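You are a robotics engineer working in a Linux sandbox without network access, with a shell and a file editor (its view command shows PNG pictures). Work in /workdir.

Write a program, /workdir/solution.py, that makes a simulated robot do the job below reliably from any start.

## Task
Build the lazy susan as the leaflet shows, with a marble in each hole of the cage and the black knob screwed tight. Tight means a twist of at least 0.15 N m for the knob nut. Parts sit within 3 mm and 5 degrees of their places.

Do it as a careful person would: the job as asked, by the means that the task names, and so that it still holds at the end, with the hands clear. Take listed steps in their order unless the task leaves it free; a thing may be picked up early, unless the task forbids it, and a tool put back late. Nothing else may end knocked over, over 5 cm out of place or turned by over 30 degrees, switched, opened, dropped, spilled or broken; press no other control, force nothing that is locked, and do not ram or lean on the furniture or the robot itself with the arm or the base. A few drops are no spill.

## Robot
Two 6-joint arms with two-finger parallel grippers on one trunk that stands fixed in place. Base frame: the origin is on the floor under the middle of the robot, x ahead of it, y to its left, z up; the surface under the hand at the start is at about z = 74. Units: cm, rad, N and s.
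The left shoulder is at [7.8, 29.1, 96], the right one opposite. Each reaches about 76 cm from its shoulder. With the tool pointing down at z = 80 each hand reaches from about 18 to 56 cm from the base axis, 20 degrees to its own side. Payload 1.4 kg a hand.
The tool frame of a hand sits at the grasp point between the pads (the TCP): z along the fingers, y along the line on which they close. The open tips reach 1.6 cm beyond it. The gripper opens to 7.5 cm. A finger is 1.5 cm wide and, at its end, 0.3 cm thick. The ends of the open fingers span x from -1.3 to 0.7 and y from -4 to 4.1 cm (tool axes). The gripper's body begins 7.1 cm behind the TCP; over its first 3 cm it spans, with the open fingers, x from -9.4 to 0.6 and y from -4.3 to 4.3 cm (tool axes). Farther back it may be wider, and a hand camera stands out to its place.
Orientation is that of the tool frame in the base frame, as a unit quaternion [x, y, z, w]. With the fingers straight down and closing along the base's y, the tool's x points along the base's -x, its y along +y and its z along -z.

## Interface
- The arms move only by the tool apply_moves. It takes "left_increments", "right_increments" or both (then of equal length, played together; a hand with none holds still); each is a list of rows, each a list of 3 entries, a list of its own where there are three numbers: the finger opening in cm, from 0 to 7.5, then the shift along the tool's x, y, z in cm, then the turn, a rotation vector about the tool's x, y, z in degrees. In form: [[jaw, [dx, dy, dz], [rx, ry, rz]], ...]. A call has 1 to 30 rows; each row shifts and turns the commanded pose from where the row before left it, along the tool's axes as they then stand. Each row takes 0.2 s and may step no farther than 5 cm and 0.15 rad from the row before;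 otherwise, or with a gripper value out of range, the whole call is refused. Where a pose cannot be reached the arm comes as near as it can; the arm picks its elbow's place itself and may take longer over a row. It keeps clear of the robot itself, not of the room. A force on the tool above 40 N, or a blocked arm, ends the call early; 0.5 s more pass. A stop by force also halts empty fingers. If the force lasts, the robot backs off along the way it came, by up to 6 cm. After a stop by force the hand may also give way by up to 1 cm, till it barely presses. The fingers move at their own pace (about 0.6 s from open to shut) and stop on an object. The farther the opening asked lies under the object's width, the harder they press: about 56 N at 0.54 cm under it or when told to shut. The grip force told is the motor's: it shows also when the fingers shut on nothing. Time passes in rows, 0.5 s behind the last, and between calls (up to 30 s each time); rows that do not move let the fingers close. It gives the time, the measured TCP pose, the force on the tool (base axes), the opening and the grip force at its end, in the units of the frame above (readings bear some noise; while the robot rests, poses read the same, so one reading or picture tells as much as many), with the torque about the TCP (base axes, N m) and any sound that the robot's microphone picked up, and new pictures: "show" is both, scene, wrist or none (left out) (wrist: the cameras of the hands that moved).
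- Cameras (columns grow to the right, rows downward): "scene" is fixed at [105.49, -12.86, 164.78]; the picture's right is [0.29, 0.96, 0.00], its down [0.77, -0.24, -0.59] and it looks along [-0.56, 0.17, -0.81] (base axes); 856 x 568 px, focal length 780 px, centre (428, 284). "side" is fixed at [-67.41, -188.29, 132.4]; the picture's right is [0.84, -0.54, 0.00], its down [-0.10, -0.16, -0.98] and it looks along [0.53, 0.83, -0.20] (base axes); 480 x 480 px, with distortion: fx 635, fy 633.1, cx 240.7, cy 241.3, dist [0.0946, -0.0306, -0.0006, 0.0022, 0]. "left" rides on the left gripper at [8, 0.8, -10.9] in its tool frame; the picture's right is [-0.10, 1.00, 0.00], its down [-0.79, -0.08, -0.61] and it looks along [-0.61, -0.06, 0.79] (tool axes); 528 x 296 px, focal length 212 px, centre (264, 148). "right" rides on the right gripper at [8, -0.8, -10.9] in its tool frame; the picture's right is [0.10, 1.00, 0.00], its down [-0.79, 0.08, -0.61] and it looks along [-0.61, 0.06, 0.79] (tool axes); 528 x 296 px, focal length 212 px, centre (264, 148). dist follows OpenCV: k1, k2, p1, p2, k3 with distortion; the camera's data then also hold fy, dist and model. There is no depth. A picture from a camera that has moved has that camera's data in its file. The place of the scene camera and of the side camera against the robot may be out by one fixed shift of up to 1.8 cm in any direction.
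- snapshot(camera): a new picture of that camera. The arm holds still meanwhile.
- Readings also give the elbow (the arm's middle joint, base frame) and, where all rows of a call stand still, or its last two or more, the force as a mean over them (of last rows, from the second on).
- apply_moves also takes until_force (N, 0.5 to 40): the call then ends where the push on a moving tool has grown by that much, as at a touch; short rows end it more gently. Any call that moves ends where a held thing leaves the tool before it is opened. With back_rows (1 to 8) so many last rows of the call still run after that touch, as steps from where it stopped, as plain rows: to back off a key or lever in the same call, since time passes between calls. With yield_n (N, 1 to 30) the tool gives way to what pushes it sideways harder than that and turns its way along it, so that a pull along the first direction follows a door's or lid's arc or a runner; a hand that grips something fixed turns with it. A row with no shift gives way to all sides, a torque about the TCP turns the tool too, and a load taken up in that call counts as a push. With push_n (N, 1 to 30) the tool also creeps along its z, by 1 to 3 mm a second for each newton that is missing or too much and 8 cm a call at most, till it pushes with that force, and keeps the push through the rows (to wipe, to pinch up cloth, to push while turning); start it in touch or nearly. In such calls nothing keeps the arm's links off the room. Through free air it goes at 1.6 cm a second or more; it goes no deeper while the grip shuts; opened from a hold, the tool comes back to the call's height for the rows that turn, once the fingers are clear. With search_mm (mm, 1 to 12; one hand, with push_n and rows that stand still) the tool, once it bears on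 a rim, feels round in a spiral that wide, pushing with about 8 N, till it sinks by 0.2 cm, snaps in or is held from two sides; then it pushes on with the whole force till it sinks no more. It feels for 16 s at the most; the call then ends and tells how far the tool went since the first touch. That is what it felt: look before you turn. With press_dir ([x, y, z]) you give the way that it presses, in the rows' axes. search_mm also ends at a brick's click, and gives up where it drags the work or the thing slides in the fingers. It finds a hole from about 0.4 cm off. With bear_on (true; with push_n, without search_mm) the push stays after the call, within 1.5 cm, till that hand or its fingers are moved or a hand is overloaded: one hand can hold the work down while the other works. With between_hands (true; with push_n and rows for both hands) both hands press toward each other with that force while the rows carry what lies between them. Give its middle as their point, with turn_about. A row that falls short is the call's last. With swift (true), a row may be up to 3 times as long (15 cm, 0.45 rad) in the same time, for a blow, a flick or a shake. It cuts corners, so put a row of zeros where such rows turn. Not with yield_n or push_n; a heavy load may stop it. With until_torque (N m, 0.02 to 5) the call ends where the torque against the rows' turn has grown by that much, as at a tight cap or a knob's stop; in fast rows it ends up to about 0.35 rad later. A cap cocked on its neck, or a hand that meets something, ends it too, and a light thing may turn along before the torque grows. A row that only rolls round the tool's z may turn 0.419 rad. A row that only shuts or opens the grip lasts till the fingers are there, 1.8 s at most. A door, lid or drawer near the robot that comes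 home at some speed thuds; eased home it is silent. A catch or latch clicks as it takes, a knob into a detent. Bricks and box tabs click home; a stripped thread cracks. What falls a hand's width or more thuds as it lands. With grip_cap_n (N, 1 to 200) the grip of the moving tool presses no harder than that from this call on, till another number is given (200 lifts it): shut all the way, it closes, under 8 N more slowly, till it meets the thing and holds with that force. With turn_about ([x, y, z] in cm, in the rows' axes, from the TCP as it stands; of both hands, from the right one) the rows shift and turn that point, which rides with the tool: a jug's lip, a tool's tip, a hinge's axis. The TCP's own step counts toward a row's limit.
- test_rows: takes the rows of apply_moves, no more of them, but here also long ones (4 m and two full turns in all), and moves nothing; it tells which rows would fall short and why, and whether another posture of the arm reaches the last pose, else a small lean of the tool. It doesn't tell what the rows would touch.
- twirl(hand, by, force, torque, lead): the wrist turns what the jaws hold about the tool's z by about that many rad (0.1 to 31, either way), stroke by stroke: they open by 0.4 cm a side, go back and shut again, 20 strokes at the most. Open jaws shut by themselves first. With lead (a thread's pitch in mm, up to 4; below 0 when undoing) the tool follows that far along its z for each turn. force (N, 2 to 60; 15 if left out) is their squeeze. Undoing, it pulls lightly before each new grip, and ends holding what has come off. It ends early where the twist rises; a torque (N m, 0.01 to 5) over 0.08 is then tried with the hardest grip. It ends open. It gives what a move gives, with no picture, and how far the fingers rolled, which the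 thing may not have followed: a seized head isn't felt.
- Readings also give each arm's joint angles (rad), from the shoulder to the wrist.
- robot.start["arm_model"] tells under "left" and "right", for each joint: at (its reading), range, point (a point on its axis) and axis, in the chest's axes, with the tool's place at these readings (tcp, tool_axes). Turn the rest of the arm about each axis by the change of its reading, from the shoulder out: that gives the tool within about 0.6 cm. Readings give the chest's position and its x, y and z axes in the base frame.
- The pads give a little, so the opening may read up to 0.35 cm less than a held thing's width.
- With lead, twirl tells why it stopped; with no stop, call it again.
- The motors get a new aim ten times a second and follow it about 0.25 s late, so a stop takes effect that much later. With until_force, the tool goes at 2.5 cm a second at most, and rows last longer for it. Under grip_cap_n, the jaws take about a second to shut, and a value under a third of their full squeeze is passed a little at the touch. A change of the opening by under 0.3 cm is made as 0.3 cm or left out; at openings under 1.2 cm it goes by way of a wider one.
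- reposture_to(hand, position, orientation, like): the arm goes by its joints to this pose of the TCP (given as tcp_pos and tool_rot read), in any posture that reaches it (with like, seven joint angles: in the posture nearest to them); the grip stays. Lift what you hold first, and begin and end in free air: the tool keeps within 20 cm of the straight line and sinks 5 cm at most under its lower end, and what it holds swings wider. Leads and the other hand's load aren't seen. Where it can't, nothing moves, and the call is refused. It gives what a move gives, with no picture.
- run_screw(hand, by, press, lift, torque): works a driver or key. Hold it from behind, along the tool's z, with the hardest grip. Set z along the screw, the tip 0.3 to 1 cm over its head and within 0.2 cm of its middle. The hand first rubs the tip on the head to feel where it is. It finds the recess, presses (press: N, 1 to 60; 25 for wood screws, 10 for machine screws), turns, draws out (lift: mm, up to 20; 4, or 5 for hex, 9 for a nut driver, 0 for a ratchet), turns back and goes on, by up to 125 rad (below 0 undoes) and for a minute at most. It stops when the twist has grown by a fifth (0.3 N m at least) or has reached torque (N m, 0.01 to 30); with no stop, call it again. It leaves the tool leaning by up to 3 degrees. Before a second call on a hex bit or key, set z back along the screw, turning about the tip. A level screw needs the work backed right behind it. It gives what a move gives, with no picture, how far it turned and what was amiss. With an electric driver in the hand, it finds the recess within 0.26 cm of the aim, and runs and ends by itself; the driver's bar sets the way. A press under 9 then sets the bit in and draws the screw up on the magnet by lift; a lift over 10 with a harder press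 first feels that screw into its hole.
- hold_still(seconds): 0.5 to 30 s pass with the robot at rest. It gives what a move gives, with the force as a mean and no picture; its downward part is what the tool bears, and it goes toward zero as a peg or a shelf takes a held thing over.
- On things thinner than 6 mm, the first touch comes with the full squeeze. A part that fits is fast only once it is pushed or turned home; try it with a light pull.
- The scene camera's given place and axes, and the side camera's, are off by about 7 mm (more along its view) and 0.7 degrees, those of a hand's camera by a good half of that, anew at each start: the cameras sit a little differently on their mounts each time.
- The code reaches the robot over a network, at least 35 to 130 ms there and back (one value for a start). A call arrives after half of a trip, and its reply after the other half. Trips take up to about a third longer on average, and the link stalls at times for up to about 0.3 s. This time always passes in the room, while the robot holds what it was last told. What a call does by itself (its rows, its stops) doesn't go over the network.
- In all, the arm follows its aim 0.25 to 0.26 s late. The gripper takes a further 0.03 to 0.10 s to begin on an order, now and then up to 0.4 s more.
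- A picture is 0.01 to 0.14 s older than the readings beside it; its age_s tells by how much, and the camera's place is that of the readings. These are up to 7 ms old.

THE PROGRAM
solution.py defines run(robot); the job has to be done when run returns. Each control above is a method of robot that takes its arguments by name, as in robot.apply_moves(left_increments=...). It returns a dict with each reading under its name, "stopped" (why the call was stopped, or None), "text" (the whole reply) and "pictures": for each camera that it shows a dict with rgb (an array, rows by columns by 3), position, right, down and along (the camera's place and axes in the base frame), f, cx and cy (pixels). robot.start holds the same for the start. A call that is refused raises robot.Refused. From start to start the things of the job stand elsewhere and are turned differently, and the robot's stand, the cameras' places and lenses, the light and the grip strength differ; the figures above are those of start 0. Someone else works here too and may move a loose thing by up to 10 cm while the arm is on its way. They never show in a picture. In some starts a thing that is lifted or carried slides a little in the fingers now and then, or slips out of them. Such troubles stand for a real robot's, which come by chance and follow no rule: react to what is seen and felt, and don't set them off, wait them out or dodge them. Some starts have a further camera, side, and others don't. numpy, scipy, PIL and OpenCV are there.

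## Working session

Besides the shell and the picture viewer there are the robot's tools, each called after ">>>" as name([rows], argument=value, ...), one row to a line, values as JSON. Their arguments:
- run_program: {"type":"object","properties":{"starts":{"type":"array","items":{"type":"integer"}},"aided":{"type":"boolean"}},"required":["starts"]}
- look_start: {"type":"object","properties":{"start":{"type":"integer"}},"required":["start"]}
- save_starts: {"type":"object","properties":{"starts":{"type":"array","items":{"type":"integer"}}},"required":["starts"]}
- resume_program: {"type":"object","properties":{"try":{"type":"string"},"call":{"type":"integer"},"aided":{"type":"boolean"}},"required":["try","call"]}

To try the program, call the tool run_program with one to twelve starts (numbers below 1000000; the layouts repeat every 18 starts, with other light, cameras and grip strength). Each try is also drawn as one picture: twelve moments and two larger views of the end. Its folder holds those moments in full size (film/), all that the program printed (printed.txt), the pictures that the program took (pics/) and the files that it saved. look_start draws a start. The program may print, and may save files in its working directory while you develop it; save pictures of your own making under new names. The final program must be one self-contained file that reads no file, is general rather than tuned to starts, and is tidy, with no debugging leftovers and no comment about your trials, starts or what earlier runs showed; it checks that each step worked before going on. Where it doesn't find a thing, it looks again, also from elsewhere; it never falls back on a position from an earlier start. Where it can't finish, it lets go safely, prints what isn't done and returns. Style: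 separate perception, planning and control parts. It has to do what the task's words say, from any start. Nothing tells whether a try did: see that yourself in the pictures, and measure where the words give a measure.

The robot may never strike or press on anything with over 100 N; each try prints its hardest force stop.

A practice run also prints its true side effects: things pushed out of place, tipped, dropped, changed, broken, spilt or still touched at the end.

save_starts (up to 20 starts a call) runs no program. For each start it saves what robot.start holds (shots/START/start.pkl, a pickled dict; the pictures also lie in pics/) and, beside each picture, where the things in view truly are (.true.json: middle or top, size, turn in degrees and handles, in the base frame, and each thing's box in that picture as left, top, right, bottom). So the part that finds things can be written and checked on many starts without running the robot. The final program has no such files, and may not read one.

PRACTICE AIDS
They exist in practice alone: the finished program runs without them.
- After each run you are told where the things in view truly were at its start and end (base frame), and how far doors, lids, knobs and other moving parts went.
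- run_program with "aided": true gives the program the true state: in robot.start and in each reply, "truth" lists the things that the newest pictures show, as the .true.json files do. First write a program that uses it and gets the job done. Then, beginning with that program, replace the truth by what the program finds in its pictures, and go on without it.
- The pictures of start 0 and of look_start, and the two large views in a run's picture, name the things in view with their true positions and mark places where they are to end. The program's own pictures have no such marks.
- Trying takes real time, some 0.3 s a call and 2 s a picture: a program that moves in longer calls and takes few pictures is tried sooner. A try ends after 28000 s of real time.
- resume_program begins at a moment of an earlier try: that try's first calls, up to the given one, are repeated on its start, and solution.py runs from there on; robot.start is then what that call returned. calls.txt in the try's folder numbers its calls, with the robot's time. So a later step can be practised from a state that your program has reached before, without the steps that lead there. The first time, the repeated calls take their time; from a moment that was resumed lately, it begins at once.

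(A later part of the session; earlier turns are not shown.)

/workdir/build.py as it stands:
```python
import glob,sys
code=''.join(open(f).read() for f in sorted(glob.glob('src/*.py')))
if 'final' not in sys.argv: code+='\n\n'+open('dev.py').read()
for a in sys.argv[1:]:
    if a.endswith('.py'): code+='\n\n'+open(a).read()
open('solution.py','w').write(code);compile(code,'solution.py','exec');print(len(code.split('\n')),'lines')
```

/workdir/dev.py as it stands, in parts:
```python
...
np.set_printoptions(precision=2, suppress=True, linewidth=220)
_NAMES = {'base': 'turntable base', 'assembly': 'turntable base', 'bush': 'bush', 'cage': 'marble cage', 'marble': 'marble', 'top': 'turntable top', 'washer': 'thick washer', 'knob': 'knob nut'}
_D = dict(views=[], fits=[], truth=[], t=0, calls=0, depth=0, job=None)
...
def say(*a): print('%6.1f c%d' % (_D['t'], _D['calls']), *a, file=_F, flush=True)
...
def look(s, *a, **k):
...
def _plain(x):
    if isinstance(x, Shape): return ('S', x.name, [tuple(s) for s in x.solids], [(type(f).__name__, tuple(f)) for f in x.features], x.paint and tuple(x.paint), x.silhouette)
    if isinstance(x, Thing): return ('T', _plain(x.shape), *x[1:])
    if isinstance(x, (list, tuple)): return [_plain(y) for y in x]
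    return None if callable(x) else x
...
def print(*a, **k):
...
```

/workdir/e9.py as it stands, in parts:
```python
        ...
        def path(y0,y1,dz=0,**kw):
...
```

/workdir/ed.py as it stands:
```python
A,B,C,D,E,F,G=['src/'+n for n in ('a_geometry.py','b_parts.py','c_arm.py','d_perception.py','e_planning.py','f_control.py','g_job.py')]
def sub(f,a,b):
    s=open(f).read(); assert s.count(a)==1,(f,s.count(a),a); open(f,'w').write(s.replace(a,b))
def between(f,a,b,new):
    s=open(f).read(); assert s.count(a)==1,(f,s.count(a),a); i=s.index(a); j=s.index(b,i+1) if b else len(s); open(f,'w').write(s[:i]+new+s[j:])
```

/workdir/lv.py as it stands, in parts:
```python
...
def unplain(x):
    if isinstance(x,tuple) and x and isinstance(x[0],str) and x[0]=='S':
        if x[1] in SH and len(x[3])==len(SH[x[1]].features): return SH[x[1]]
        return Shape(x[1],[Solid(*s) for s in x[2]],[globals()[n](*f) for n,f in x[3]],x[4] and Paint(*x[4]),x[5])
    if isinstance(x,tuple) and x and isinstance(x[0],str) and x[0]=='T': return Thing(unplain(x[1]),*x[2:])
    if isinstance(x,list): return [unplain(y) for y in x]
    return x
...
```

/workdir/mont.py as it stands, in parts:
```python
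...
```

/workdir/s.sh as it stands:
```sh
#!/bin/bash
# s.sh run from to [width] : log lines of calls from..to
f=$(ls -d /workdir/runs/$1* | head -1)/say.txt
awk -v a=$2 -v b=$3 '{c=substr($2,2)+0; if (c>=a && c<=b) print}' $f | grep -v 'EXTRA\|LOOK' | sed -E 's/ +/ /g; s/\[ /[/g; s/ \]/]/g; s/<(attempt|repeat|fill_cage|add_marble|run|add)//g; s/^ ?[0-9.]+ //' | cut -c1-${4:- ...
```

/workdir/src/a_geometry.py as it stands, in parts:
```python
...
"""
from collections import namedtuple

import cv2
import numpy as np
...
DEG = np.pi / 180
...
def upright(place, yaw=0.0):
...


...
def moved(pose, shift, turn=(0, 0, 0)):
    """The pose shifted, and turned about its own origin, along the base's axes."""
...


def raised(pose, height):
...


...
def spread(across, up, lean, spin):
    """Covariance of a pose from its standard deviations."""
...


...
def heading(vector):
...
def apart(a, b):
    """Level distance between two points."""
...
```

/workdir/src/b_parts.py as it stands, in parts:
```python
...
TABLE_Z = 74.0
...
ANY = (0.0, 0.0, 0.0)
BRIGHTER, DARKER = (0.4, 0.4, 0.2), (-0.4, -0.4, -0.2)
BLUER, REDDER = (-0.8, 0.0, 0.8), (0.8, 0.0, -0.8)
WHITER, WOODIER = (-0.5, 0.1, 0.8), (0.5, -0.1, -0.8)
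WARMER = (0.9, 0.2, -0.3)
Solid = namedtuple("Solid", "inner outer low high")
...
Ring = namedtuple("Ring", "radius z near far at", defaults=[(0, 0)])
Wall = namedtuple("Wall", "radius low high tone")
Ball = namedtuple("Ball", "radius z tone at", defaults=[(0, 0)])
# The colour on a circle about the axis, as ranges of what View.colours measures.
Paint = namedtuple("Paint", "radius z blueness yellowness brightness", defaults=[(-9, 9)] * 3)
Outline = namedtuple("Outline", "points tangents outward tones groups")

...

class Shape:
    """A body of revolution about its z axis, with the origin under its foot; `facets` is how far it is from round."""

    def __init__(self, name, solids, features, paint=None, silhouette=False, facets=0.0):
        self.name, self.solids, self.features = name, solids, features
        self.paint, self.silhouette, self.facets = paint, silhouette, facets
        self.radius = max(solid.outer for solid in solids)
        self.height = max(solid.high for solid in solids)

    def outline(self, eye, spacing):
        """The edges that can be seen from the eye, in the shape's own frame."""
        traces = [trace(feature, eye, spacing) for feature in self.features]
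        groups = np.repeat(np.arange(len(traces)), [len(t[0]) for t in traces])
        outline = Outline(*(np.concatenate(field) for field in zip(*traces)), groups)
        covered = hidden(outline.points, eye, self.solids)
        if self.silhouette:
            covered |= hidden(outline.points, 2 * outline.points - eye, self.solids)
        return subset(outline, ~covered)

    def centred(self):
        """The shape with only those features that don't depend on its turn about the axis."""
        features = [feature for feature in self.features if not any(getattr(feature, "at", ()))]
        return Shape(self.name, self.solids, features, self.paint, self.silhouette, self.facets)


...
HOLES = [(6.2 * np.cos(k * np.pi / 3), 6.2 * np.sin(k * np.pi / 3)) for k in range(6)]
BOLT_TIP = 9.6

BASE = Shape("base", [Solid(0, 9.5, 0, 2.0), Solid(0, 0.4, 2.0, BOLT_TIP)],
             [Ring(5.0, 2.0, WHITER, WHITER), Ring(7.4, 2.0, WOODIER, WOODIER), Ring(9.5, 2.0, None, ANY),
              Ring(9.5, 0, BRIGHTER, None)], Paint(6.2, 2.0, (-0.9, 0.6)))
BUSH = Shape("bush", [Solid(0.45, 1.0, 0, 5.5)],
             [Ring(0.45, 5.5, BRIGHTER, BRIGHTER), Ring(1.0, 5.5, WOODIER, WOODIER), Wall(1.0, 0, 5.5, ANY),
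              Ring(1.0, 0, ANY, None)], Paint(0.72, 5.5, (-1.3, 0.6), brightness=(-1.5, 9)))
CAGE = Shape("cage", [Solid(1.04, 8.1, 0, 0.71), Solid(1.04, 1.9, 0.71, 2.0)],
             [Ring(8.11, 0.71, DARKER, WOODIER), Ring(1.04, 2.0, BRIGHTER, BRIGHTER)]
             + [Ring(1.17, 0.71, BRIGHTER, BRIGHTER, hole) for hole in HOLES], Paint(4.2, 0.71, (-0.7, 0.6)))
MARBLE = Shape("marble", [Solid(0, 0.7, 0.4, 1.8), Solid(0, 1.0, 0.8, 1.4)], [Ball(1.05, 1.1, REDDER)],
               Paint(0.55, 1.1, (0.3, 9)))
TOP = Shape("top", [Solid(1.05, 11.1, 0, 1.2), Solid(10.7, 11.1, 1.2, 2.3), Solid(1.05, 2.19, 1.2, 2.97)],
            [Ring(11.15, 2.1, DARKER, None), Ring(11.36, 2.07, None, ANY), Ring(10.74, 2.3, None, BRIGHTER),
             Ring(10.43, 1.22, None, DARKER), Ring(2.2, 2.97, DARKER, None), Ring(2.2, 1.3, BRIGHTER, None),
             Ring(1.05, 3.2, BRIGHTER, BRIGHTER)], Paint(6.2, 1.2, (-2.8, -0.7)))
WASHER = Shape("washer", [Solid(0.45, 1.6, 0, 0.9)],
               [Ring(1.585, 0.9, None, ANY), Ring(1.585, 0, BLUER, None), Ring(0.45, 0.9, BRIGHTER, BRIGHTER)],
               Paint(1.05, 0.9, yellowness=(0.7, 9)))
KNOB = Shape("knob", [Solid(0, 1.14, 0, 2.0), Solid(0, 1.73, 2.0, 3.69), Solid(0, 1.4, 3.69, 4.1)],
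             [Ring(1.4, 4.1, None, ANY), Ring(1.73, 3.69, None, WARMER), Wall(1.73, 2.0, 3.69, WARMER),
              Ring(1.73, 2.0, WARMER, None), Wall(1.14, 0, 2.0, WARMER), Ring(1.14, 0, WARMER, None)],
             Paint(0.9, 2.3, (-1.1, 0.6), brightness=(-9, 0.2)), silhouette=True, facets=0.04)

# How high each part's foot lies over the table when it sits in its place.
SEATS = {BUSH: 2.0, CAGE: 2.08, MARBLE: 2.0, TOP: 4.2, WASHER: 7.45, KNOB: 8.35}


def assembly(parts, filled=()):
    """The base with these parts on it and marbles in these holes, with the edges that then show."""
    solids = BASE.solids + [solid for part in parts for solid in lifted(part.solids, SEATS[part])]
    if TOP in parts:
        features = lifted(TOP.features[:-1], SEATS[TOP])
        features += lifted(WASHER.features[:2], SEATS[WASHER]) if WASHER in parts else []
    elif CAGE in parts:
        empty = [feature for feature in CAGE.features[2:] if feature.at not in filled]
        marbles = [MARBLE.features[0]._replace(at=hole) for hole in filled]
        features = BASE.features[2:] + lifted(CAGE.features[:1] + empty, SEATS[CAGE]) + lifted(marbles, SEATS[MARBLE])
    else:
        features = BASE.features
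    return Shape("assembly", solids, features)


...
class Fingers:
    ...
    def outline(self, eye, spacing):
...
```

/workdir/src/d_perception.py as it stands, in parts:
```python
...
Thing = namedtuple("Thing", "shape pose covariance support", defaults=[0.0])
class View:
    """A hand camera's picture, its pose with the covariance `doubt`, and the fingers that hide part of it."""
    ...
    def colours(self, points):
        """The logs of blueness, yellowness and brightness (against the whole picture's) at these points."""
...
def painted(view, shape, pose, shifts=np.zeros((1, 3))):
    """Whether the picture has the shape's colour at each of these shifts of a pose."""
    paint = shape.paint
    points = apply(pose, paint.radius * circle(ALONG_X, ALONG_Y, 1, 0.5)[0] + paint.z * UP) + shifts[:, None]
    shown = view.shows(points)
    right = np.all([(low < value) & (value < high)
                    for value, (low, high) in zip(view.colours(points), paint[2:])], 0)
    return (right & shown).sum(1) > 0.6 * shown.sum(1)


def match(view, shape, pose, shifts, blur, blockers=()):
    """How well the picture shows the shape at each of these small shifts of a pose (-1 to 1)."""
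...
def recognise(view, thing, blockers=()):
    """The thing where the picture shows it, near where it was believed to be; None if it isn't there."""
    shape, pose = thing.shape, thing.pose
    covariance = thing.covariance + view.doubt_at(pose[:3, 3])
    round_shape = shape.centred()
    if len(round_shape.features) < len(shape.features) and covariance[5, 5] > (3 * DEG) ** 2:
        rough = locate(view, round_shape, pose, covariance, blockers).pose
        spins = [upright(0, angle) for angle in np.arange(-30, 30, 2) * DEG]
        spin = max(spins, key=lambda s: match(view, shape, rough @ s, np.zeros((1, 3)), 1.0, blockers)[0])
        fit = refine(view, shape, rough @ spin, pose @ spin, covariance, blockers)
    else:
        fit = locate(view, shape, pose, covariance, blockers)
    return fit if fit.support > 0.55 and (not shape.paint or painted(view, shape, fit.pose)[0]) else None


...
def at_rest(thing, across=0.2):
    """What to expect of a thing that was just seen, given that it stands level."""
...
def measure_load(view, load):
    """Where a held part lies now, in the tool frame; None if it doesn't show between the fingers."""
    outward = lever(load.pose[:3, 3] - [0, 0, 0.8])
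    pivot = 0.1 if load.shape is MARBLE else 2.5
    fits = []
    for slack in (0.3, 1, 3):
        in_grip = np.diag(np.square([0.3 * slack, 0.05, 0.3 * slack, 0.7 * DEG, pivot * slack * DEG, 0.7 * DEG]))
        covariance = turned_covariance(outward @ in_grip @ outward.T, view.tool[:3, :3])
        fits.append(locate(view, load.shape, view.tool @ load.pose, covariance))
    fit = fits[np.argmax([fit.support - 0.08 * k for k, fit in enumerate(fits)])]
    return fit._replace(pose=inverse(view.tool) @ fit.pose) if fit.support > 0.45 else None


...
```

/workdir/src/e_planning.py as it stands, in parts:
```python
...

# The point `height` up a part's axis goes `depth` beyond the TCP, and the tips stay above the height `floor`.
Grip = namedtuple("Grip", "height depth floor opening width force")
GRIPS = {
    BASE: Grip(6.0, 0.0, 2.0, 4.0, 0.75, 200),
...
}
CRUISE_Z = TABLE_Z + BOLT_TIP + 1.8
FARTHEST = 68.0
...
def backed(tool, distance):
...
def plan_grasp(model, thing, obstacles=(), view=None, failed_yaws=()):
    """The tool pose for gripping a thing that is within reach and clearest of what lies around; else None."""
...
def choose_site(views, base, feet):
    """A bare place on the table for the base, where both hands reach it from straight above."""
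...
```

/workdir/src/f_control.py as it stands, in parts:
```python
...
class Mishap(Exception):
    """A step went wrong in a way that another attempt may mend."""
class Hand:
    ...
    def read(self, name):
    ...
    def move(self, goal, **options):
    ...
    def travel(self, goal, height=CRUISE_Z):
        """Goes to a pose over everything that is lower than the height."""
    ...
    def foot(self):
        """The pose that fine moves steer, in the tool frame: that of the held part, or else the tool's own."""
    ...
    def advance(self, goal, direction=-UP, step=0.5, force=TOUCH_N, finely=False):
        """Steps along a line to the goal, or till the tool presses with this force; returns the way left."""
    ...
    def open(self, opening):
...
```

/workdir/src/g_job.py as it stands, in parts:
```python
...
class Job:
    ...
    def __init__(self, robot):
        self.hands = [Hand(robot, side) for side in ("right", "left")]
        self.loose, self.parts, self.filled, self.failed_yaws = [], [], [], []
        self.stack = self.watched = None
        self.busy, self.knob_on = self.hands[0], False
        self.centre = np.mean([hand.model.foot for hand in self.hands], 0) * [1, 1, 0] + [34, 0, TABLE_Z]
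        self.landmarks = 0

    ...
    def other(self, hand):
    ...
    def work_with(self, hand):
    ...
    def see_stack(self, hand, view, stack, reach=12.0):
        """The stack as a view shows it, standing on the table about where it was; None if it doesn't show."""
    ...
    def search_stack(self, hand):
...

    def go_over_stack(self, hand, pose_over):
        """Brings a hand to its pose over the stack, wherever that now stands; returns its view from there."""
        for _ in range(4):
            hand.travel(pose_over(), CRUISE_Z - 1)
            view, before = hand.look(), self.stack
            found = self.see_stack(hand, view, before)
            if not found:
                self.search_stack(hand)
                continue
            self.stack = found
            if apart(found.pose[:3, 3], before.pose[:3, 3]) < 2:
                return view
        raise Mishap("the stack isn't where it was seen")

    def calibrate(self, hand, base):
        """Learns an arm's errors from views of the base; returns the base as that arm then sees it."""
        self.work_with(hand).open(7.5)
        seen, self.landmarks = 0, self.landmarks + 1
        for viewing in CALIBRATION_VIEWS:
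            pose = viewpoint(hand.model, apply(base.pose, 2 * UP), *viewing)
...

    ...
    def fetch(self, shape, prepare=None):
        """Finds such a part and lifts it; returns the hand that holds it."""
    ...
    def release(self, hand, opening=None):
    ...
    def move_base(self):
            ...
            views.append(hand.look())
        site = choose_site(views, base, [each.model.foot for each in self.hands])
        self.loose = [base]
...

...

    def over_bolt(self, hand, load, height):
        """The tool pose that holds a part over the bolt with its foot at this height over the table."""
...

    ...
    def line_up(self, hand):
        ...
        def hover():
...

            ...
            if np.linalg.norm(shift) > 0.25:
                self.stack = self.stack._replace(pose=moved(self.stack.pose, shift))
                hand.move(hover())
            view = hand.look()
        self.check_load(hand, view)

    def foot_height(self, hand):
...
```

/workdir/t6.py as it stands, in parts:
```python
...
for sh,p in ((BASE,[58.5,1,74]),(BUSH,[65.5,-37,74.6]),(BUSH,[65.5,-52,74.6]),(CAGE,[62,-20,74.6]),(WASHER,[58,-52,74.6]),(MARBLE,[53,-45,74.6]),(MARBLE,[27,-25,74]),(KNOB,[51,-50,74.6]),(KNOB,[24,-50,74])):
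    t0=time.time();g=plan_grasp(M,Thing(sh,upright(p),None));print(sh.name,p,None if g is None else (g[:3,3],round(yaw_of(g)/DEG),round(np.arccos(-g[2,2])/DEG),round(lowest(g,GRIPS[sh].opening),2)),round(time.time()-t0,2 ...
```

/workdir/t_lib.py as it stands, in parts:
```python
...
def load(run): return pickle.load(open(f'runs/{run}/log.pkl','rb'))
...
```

```bash
cd /workdir && ./s.sh 021_start11 57 64 150; ./s.sh 021_start11 304 318 150;  python lv.py 021_start11 f528 2 18 19
```

```text
c57 . r open<calibrate<learn_site n 3 p [30.85 2.3 82.68] yt 23 30 lag [-0.05 0.15 -0.17] F [-0.2 -0.1 -3.9] Tz 0.04 w 7.49 
c58 . r travel<calibrate<learn_site n 9 p [24.15 -6.8 93.22] yt 52 15 lag [0.06 0.16 -0.2] F [2.8 4.3 -0.8] Tz -0.09 w 7.49 
c59 . r look<look<calibrate n 1 p [24.15 -6.8 93.25] yt 52 15 lag [0.05 0.16 -0.17] F [2.2 4.4 0.] Tz -0.08 w 7.49 
c59 FIT 17 find_again base [30.07 1.46 73.91] sup 0.92 sd [0.02 0.03 0.05] err [-1.02 -0.13 -0.09] tilt 0/0.2 0.1s
c60 . r travel<calibrate<learn_site n 9 p [30.61 -6.11 92.6] yt 92 10 lag [-0. 0.14 0.01] F [-4.7 -4.2 -2.5] Tz -0.07 w 7.49 
c61 . r look<look<calibrate n 1 p [30.61 -6.11 92.6] yt 92 10 lag [-0. 0.14 0.01] F [-4.7 -3.6 -1.5] Tz -0.06 w 7.49 
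c61 FIT 18 find_again base [30.09 1.39 73.95] sup 0.95 sd [0.01 0.03 0.04] err [-1.02 -0.2 -0.05] tilt 0/0.2 0.0s
c62 . r travel<calibrate<learn_site n 9 p [15.52 -5.16 89.06] yt 84 15 lag [-0.22 0.02 0.06] F [1.8 4.3 1.4] Tz 0.06 w 7.49 
c63 . r look<look<calibrate n 1 p [15.54 -5.14 89.07] yt 84 15 lag [-0.2 0.04 0.07] F [2.3 4.7 0.7] Tz 0.08 w 7.49 
c63 FIT 19 scan base [24.01 2.14 74.01] sup 0.87 sd [0.01 0.02 0.03] err [-1. -0.07 0.01] tilt 0/0.1 0.3s
c63 FIT 19 find_again base [24.01 2.14 74.01] sup 0.87 sd [0.01 0.02 0.03] err [-1. -0.07 0.01] tilt 0/0.1 0.3s
c64 . r travel<calibrate<learn_site n 6 p [16.66 -4.24 90.04] yt 70 25 lag [-0.21 0.15 0.12] F [1.5 -3.3 -0.6] Tz 0.1 w 7.49 
c304 . r look<look<grasp n 1 p [43.7 -26.23 80.77] yt 6 1 lag [0.07 0.14 -0.24] F [-3.3 -0.2 1.8] Tz 0.05 w 3.59 
c304 FIT 68 recognise marble [43.86 -26.49 75.75] sup 0.94 sd [0.1 0.02 0.18] err [-1.34 -0.59 0.45] tilt 2/0.0 0.0s
c305 . r creep<settle<grasp n 2 p [43.71 -26.43 80.52] yt 5 1 lag [-0.02 0.17 -0.25] F [-6.7 0. 1.] Tz 0.07 w 3.59 
c306 . r advance<grasp<fetch n 4 p [43.91 -26.51 79.9] yt 5 1 lag [0.12 0.13 -0.07] F [-2.1 0.3 3.1] Tz 0.06 w 3.59 
c307 . r advance<grasp<fetch n 4 p [43.71 -26.52 78.99] yt 5 1 lag [-0.03 0.12 -0.18] F [-5.7 -0.1 2.2] Tz 0.06 w 3.59 
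c308 . r advance<grasp<fetch n 4 p [43.86 -26.43 78.27] yt 5 1 lag [0.06 0.19 -0.1] F [-1.6 1. 2.9] Tz 0.02 w 3.59 
c309 . r advance<grasp<fetch n 3 p [43.84 -26.48 77.66] yt 5 1 lag [0.07 0.18 -0.11] F [-1.6 -0.9 2.6] Tz 0.05 w 3.59 
c310 . r shut<grasp<fetch n 3 p [43.88 -26.48 77.61] yt 5 1 lag [0.11 0.18 -0.16] F [-6.6 -0.2 2.] Tz 0.04 w 2.11 
c311 . r move<fetch n 6 p [43.72 -26.53 79.73] yt 5 1 lag [-0.04 0.13 -0.54] F [1.8 -0.2 -3.8] Tz 0.03 w 2.11 
c312 . r travel<go_over_stack n 26 p [18.68 4.96 87.57] yt 159 1 lag [0.03 0.14 -0.31] F [-1.7 -6.6 -0.6] Tz -0.08 w 2.11 
c313 . r look<look<go_over_stack n 1 p [18.68 4.96 87.58] yt 159 1 lag [0.03 0.14 -0.3] F [-3.3 -6.5 -0.5] Tz -0.06 w 2.11 
c313 FIT 69 find_again assembly [23.95 1.94 73.98] sup 0.99 sd [0.01 0.01 0.02] err [-1.01 -0.17 -0.02] tilt 0/1.2 0.1s
c313 FIT 69 measure_load marble [18.59 5.08 85.62] sup 1.00 sd [0.05 0.02 0.07] err [-0.8 -0.34 0.32] tilt 1/1.4 moved [-0.11 -0.05 0.1] [-0.01 0. -0.
c314 . r move n 7 p [18.68 4.8 85.81] yt 159 0 lag [0.23 0.1 4.31] F [-0.1 -1.1 2.3] Tz -0.03 w 2.11 right hand out of reach, approached as far as the
c314 PRINT Trying again: the right arm stopped: out of reach.
c315 . r travel<put_back<let_go n 26 p [44.05 -26.43 79.97] yt 6 1 lag [0.17 0.05 -0.14] F [-0.3 0.9 2.4] Tz 0.09 w 2.11 
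c316 . r advance<put_back<let_go n 3 p [44.14 -26.32 79.55] yt 6 1 lag [0.36 0.21 -0.06] F [0. -0.4 2.1] Tz 0.06 w 2.11 
c317 . r advance<put_back<let_go n 3 p [43.88 -26.33 78.96] yt 6 1 lag [0.25 0.3 -0.15] F [-0.3 -0.7 2.4] Tz 0.07 w 2.11 
c318 . r advance<put_back<let_go n 3 p [44. -26.36 78.41] yt 6 1 lag [0.37 0.36 -0.2] F [-1.5 -0.4 2.6] Tz 0.01 w 2.11 
```

View /workdir/v/lv.png

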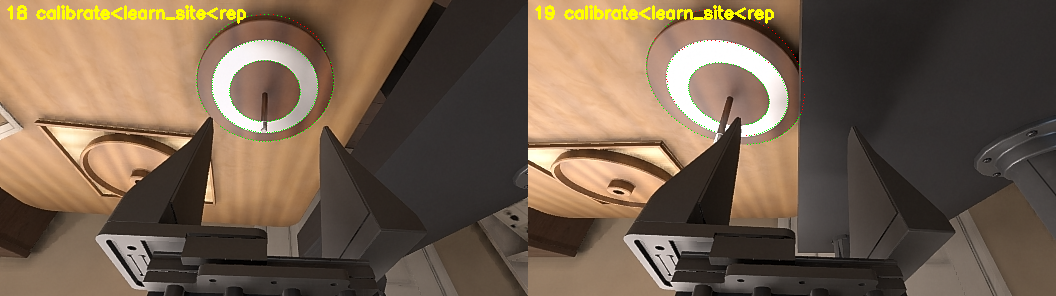

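```bash
cd /workdir && cat > st3.py <<'EOF'
"""free-descent force, probe counts per run"""
import re,glob,sys,os,numpy as np
def rows(d):
    for l in open(d+'/say.txt'):
        m=re.match(r' *([\d.]+) c(\d+)  \. (\w) (\S+) n (\d+) p \[(.*?)\] yt (\S+) (\S+) lag \[(.*?)\] F \[(.*?)\] Tz (\S+) w (\S+)',l)
        if m: yield dict(t=float(m[1]),c=int(m[2]),h=m[3],tag=m[4],p=np.array(m[6].split(),float),yaw=float(m[7]),tilt=float(m[8]),lag=np.array(m[9].split(),float),F=np.array(m[10].split(),float),Tz=float(m[11]),w=float(m[12]))
if __name__=='__main__':
  for d in sorted(sum((glob.glob(f'runs/{p}*') for p in sys.argv[1:]),[])):
    R=list(rows(d));g=[r['F'][2] for r in R if r['tag'].startswith('advance<grasp')]
    groups=[];last=-99
    for r in R:
        if 'probe' in r['tag'] or 'lift_off' in r['tag']:
            if r['c']-last>1: groups.append([r['w'],0,0,0])
            last=r['c'];groups[-1][1]+='lift_off' in r['tag'];groups[-1][2]+=1;groups[-1][3]=max(groups[-1][3],r['F'][2])
    cage=[r['F'][2] for r in R if r['tag'].startswith('advance<press') and 3.5<r['w']<3.9]
    print(os.path.basename(d),'freeFz p50/90 %.1f %.1f'%tuple(np.percentile(g,[50,90])),'cage %.0f/%.0f'%(np.median(cage),max(cage)) if cage else '',' '.join('[w%.1f miss%d n%d F%.0f]'%tuple(x) for x in groups))
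EOF
python st3.py 021; grep -h ERRORS runs/021*/say.txt | sed -E 's/.*ERRORS (\w+) .*(\[[^]]*\]) \[[^]]*\]$/\1 \2/' | grep -v '0. 0. 0.' | tr '\n' ' '; grep -B14 'PRINT Trying again: the fingers met' runs/021_start4/say.txt | sed -E 's/ +/ /g; s/\[ /[/g; s/ \]/]/g' | cut -d' ' -f3- | cut -c1-140
```

```text
021_start10 freeFz p50/90 2.3 2.9 cage 16/26 [w1.8 miss0 n10 F3] [w3.7 miss0 n8 F3] [w4.3 miss0 n14 F0]
021_start11 freeFz p50/90 2.3 3.0 cage 19/20 [w1.8 miss0 n13 F2] [w3.7 miss0 n6 F2]
021_start4 freeFz p50/90 1.6 2.8 cage 21/25 [w1.9 miss0 n7 F3] [w3.7 miss0 n11 F2] [w4.3 miss0 n13 F0]
021_start5 freeFz p50/90 2.0 3.0 cage 17/24 [w1.8 miss0 n14 F4] [w3.7 miss0 n7 F2] [w4.3 miss0 n5 F0]
021_start6 freeFz p50/90 2.0 3.1 cage 20/28 [w1.9 miss0 n7 F3] [w3.7 miss3 n38 F13] [w4.3 miss0 n5 F0]
021_start7 freeFz p50/90 1.9 2.7 cage 15/33 [w1.9 miss0 n10 F3] [w3.7 miss0 n7 F8] [w4.3 miss0 n6 F0] [w3.0 miss0 n13 F1]
021_start8 freeFz p50/90 2.2 3.0 cage 14/33 [w1.9 miss0 n8 F2] [w3.7 miss0 n8 F7] [w4.4 miss0 n6 F0]
021_start9 freeFz p50/90 2.3 3.2 cage 19/30 [w1.8 miss0 n7 F7] [w3.7 miss0 n9 F1] [w4.3 miss4 n61 F14]
left [ 0.67 -0.6   0.  ] left [-1.72  0.44  0.  ] left [0.65 0.33 0.  ] left [1.37 0.01 0.  ] left [0.08 0.47 0.  ] right [-0.06  0.12  0.  ] right [0.58 0.27 0.  ] left [-1.01  1.07  0.  ] c349 . r open<inspect<fetch n 3 p [25.14 -17.9 94.73] yt 32 1 lag [0.86 0.56 0.05] F [4.1 2.4 1.1] Tz -0.01 w 3.6 
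c350 . r travel<inspect<fetch n 16 p [49.13 -47.06 86.08] yt -21 5 lag [1.03 0.58 0.44] F [0.2 -0.2 2.8] Tz 0.03 w 3.6 
c351 . r look<look<inspect n 1 p [49.14 -47.04 86.07] yt -21 5 lag [1.04 0.6 0.43] F [-4.3 2.1 0.4] Tz 0.02 w 3.6 
c351 LOOK 79 right inspect<fetch<add_marble
c351 FIT 79 find_again marble [49.82 -47.58 74.01] sup 0.96 sd [0.14 0.04 0.31] err [1.62 -0.18 -0.19] tilt 0/0.0 0.0s
c352 . r move<grasp<fetch n 5 p [49.07 -47.08 82.74] yt 6 3 lag [0.84 0.89 0.25] F [5.2 -2.6 0.9] Tz -0.06 w 3.6 
c353 . r move<grasp<fetch n 5 p [49.64 -47.57 79.45] yt 8 4 lag [0.98 0.8 0.44] F [-9.1 3.1 0.6] Tz -0.05 w 3.6 
c354 . r look<look<grasp n 1 p [49.72 -47.61 79.5] yt 8 5 lag [1.06 0.76 0.49] F [-9.1 4.1 1.] Tz -0.02 w 3.6 
c354 LOOK 80 right grasp<fetch<add_marble
c354 FIT 80 recognise marble [49.76 -47.62 73.89] sup 1.00 sd [0.11 0.03 0.2] err [1.56 -0.22 -0.31] tilt 0/0.0 0.0s
c355 . r creep<settle<grasp n 3 p [49.62 -47.52 78.63] yt 8 4 lag [1.18 0.76 0.44] F [-9. 3.3 1.8] Tz -0.01 w 3.6 
c356 . r advance<grasp<fetch n 4 p [49.43 -47.48 77.89] yt 9 3 lag [1.02 0.83 0.51] F [-6.1 2.5 2.4] Tz -0.08 w 3.6 
c357 . r advance<grasp<fetch n 4 p [49.44 -47.58 77.01] yt 9 3 lag [0.92 0.79 0.43] F [-6.8 2.2 1.5] Tz -0.07 w 3.6 
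c358 . r advance<grasp<fetch n 4 p [49.5 -47.49 76.85] yt 9 2 lag [0.85 0.89 1.08] F [-7.5 2.5 11.4] Tz -0.02 w 3.6 
c358 PRINT Trying again: the fingers met something beside the marble.
```

```bash
cd /workdir && cat > p3.py <<'EOF'
from ed import *
import re
# grips by name
for f in (E,F,G):
    s=open(f).read()
    s=re.sub(r'GRIPS\[((?:\w+\.)*\w+)\]',lambda m:m[1]+'.grip',s)
    open(f,'w').write(s)
between(E,'# The point `height` up a part','CRUISE_Z =','')
sub(B,'''Outline = namedtuple(''','''# The point `height` up a part's axis goes `depth` beyond the TCP, and the tips stay above the height `floor`.
Grip = namedtuple("Grip", "height depth floor opening width force")
Outline = namedtuple(''')
sub(B,'''# The colour on a circle about the axis, as ranges of what View.colours measures.
Paint = namedtuple("Paint", "radius z blueness yellowness brightness", defaults=[(-9, 9)] * 3)
''','''# The colour on a circle about the axis, as ranges of what View.colours measures; glare may wash out a shiny one.
Paint = namedtuple("Paint", "radius z blueness yellowness brightness shiny", defaults=[(-9, 9)] * 3 + [False])
''')
between(B,'class Shape:','    def outline(self, eye, spacing):\n        """The edges','''class Shape:
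    """A body of revolution about its z axis, with the origin under its foot.

    `facets` is how far it is from round, and `proof` the share of its edges that a picture has to bear out.
    """

    def __init__(self, name, solids, features, paint=None, grip=None, silhouette=False, facets=0.0, proof=0.55):
        self.name, self.solids, self.features, self.paint, self.grip = name, solids, features, paint, grip
        self.silhouette, self.facets, self.proof = silhouette, facets, proof
        self.radius = max(solid.outer for solid in solids)
        self.height = max(solid.high for solid in solids)

''')
sub(B,'''        features = [feature for feature in self.features if not any(getattr(feature, "at", ()))]
        return Shape(self.name, self.solids, features, self.paint, self.silhouette, self.facets)
''','''        shape = copy(self)
        shape.features = [feature for feature in self.features if not any(getattr(feature, "at", ()))]
        return shape
''')
sub(A,'from collections import namedtuple\n','from collections import namedtuple\nfrom copy import copy\n')
between(B,'BASE = Shape("base"','# How high each part','''BASE = Shape("base", [Solid(0, 9.5, 0, 2.0), Solid(0, 0.4, 2.0, BOLT_TIP)],
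             [Ring(5.0, 2.0, WHITER, WHITER), Ring(7.4, 2.0, WOODIER, WOODIER), Ring(9.5, 2.0, None, ANY),
              Ring(9.5, 0, BRIGHTER, None)],
             Paint(6.2, 2.0, (-0.9, 0.6)), Grip(6.0, 0.0, 2.0, 4.0, 0.75, 200))
BUSH = Shape("bush", [Solid(0.45, 1.0, 0, 5.5)],
             [Ring(0.45, 5.5, BRIGHTER, BRIGHTER), Ring(1.0, 5.5, WOODIER, WOODIER), Wall(1.0, 0, 5.5, ANY),
              Ring(1.0, 0, ANY, None)],
             Paint(0.72, 5.5, (-1.3, 0.6), brightness=(-1.5, 9)), Grip(4.2, 0.0, 0.0, 4.0, 1.9, 200), proof=0.62)
CAGE = Shape("cage", [Solid(1.04, 8.1, 0, 0.71), Solid(1.04, 1.9, 0.71, 2.0)],
             [Ring(8.11, 0.71, DARKER, WOODIER), Ring(1.04, 2.0, BRIGHTER, BRIGHTER)]
             + [Ring(1.17, 0.71, BRIGHTER, BRIGHTER, hole) for hole in HOLES],
             Paint(4.2, 0.71, (-0.7, 0.6)), Grip(1.55, 1.0, 0.78, 6.0, 3.7, 200))
MARBLE = Shape("marble", [Solid(0, 0.7, 0.4, 1.8), Solid(0, 1.0, 0.8, 1.4)], [Ball(1.05, 1.1, REDDER)],
               Paint(0.55, 1.1, (0.3, 9)), Grip(1.1, 0.85, 0.2, 3.6, 2.1, 15))
TOP = Shape("top", [Solid(1.05, 11.1, 0, 1.2), Solid(10.7, 11.1, 1.2, 2.3), Solid(1.05, 2.19, 1.2, 2.97)],
            [Ring(11.15, 2.1, DARKER, None), Ring(11.36, 2.07, None, ANY), Ring(10.74, 2.3, None, BRIGHTER),
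             Ring(10.43, 1.22, None, DARKER), Ring(2.2, 2.97, DARKER, None), Ring(2.2, 1.3, BRIGHTER, None),
             Ring(1.05, 3.2, BRIGHTER, BRIGHTER)],
            Paint(6.2, 1.2, (-2.8, -0.7)), Grip(2.3, 1.0, 1.3, 6.5, 4.3, 200))
WASHER = Shape("washer", [Solid(0.45, 1.6, 0, 0.9)],
               [Ring(1.585, 0.9, None, ANY), Ring(1.585, 0, BLUER, None), Ring(0.45, 0.9, BRIGHTER, BRIGHTER)],
               Paint(1.05, 0.9, yellowness=(0.7, 9), shiny=True), Grip(0.55, 1.25, 0.07, 5.0, 3.1, 200), proof=0.7)
KNOB = Shape("knob", [Solid(0, 1.14, 0, 2.0), Solid(0, 1.73, 2.0, 3.69), Solid(0, 1.4, 3.69, 4.1)],
             [Ring(1.4, 4.1, None, ANY), Ring(1.73, 3.69, None, WARMER), Wall(1.73, 2.0, 3.69, WARMER),
              Ring(1.73, 2.0, WARMER, None), Wall(1.14, 0, 2.0, WARMER), Ring(1.14, 0, WARMER, None)],
             Paint(0.9, 2.3, (-1.1, 0.6), brightness=(-9, 0.2)), Grip(3.0, 0.6, 2.2, 5.5, 3.4, 25),
             silhouette=True, facets=0.04, proof=0.6)

''')
sub(B,'''    return Shape("assembly", solids, features)
''','''    clear = 0.2 + max([7.5] + [SEATS[part] + part.height for part in parts])
    return Shape("stack", solids, features, grip=BASE.grip._replace(height=clear + 0.6, depth=1.0, floor=clear))
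''')
sub(D,'''    right = np.all([(low < value) & (value < high)
                    for value, (low, high) in zip(view.colours(points), paint[2:])], 0)
''','''    colours = view.colours(points)
    right = np.all([(low < value) & (value < high) for value, (low, high) in zip(colours, paint[2:5])], 0)
    right |= paint.shiny & (colours[2] > 0.25)
''')
sub(D,'fit.support > 0.55 and (not shape.paint','fit.support > shape.proof and (not shape.paint')

sub(G,'''        self.stack = self.watched = None
''','''        self.stack = self.site = self.watched = None
''')
between(G,'    def go_over_stack(self, hand, pose_over):','    def calibrate(self, hand, base):','''    def is_astray(self):
        return apart(self.stack.pose[:3, 3], self.site) > 3

    def go_over_stack(self, hand, pose_over, anywhere=False):
        """Brings a hand to its pose over the stack, which has to be on its site; returns the view from there."""
        for _ in range(5):
            if self.is_astray() and not anywhere:
                self.restore_stack(self.other(hand))
                self.work_with(hand)
            hand.travel(pose_over(), CRUISE_Z - 1)
            view, before = hand.look(), self.stack
            found = self.see_stack(hand, view, before)
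            if not found:
                self.search_stack(hand)
                continue
            self.stack = found
            if apart(found.pose[:3, 3], before.pose[:3, 3]) < 2:
                return view
        raise Mishap("the stack isn't where it was seen")

    def restore_stack(self, hand):
        """Carries a stack that has been moved back to its site, by the end of its bolt."""
        def grasp():
            pose = plan_grasp(hand.model, self.stack)
            if pose is None:
                raise Mishap("the stack is out of reach")
            return pose

        self.work_with(hand).open(BASE.grip.opening)
        self.stack = self.stack._replace(shape=assembly(self.parts, self.filled))
        self.go_over_stack(hand, lambda: backed(grasp(), 7), anywhere=True)
        self.grasp(hand, at_rest(self.stack), grasp())
        hand.move(raised(hand.pose, 2), step=0.4)
        self.set_on_site(hand, 1.0)

    def set_on_site(self, hand, clearance):
        """Carries the base, with what is on it, this high over the table to the site and sets it down."""
        goal = moved(hand.taken_at, (self.site - (hand.taken_at @ hand.load.pose)[:3, 3]) * [1, 1, 0])
        hand.travel(raised(goal, 2), TABLE_Z + clearance)
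        if hand.advance(raised(goal, -1.5), step=0.5, force=4) > 2.2:
            raise Mishap("the base came down on something")
        pose = upright(self.site, heading((hand.pose @ hand.load.pose)[:3, 0]))
        self.stack = Thing(assembly(self.parts, self.filled), pose, spread(1, 0.05, DEG, 5 * DEG))
        self.release(hand)

''')
between(G,'''        site = choose_site(views, base,''','    def over_bolt(self, hand','''        self.site = choose_site(views, base, [each.model.foot for each in self.hands])
        self.loose = [base]
        self.set_on_site(self.fetch(BASE), 5.5)
        return True

    def learn_site(self):
        """Calibrates both arms on the base where it now stands, and ties their frames together there."""
        first, second = self.busy, self.other(self.busy)
        by_first = self.stack = self.calibrate(first, self.stack._replace(shape=BASE))
        self.stack = self.calibrate(second, by_first)
        again = self.see_stack(first, self.work_with(first).look(), by_first)
        if not again or apart(again.pose[:3, 3], by_first.pose[:3, 3]) > 1.5:
            raise Mishap("the base didn't stay where it was")
        second.model.origin += (by_first.pose - self.stack.pose)[:3, 3]
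        self.stack = by_first
        return True

''')
sub(G,'''                self.stack = self.stack._replace(pose=moved(self.stack.pose, shift))
                hand.move(hover())
''','''                self.stack = self.stack._replace(pose=moved(self.stack.pose, shift))
                if self.is_astray():
                    raise Mishap("the stack has been moved")
                hand.move(hover())
''')
s=open('dev.py').read()
s=s.replace("'assembly'","'stack'").replace("x.paint and tuple(x.paint), x.silhouette)","x.paint and tuple(x.paint), x.silhouette)");open('dev.py','w').write(s)
s=open('lv.py').read().replace("x[4] and Paint(*x[4]),x[5])","x[4] and Paint(*x[4]),None,x[5])");open('lv.py','w').write(s)
EOF
python p3.py && python build.py && grep -n '\.grip\b' src/*.py | cut -c1-150; grep -h 'measure_load' runs/021*/say.txt runs/018*/say.txt | grep -v NONE | sed -E 's/.*measure_load (\w+) .* sup ([0-9.]+) .*moved \[(.*)\] \[(.*)\].*/\1 \2 \3 \4/' | awk '{d=sqrt($3^2+$4^2+$5^2); a=sqrt($6^2+$7^2+$8^2); if (d>0.35||a>3) print}'
```

```text
1746 lines
src/b_parts.py:84:        self.name, self.solids, self.features, self.paint, self.grip = name, solids, features, paint, grip
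src/b_parts.py:160:    return Shape("stack", solids, features, grip=BASE.grip._replace(height=clear + 0.6, depth=1.0, floor=clear))
src/e_planning.py:32:    grip = thing.shape.grip
src/e_planning.py:59:    beside = thing.shape.grip.opening / 2 + np.array([-0.3, 0.0, 0.3, 0.6])
src/e_planning.py:77:                cost += sum(weight * collides(tool, thing.shape.grip.opening, points, margin)
src/f_control.py:68:        if self.load and self.read("grip_width") < 0.6 * self.load.shape.grip.width:
src/g_job.py:184:        self.work_with(hand).open(BASE.grip.opening)
src/g_job.py:232:            self.work_with(hand).open(thing.shape.grip.opening)
src/g_job.py:247:        grip, name = thing.shape.grip, thing.shape.name
src/g_job.py:285:        hand.open(opening or hand.load.shape.grip.opening)
src/g_job.py:451:                hand.open(part.grip.opening)
src/g_job.py:561:        if abs(hand.shut(KNOB.grip.force) - KNOB.grip.width) > 0.35:
marble 0.91  0.48 -0.05 -0.48 -0.03 -0.    0.01
marble 0.57  0.47  0.02 -0.65  0. -0.  0.
marble 1.00 -0.28 -0.02  0.57 -0.    0.    0.01
marble 1.00 -0.3  -0.02  0.61 -0.01  0.   -0.  
marble 1.00 -0.34 -0.02  0.58 -0.01  0.    0.01
marble 0.95  0.34  0.01 -0.4   0. -0. -0.
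marble 0.99  0.57 -0.03 -0.96 -0.   -0.    0.01
marble 0.76  0.16  0.03 -0.39  0.01 -0.   -0.01
marble 1.00  0.36 -0.01 -0.45 -0. -0. -0.
marble 0.90  0.37 -0.01 -0.61 -0. -0.  0.
marble 0.83 -0.43  0.02  0.64  0.01  0.   -0.  
marble 1.00  0.4  -0.03 -0.56 -0.01 -0.    0.01
marble 0.95  0.37  0.02 -0.55 0.01 0.   0.  
marble 0.54  0.35 -0.02 -0.19 -0.01 -0.    0.  
marble 0.93  0.51 -0.   -0.7  -0. -0.  0.
cage 0.88  0.05 -0.   -0.02 -1.06  1.55 -2.48
marble 0.55  0.22  0.01 -0.33  0.   -0.   -0.01
```

```bash
cd /workdir && cat > p4.py <<'EOF'
from ed import *
sub(D,'''    pivot = 0.1 if load.shape is MARBLE else 2.5
''','''    ahead, pivot = (0.1, 0.1) if load.shape is MARBLE else (0.3, 2.5)
''')
sub(D,"np.square([0.3 * slack, 0.05, 0.3 * slack,","np.square([ahead * slack, 0.05, 0.3 * slack,")
EOF
python p4.py && python build.py && python t6.py 2>&1 | tail -3 ; sed -i 's/GRIPS\[sh\]/sh.grip/' t6.py; python t6.py | tail -2
```

```text
1746 lines
    t0=time.time();g=plan_grasp(M,Thing(sh,upright(p),None));print(sh.name,p,None if g is None else (g[:3,3],round(yaw_of(g)/DEG),round(np.arccos(-g[2,2])/DEG),round(lowest(g,GRIPS[sh].opening),2)),round(time.time()-t0,2))
                                                                                                                                                                               ^^^^^
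NameError: name 'GRIPS' is not defined
knob [51, -50, 74.6] (array([ 50.85, -49.93,  78.43]), -24, 8, np.float64(76.8)) 0.32
knob [24, -50, 74] (array([ 23.97, -49.96,  77.78]), -48, 0, np.float64(76.2)) 0.11
```

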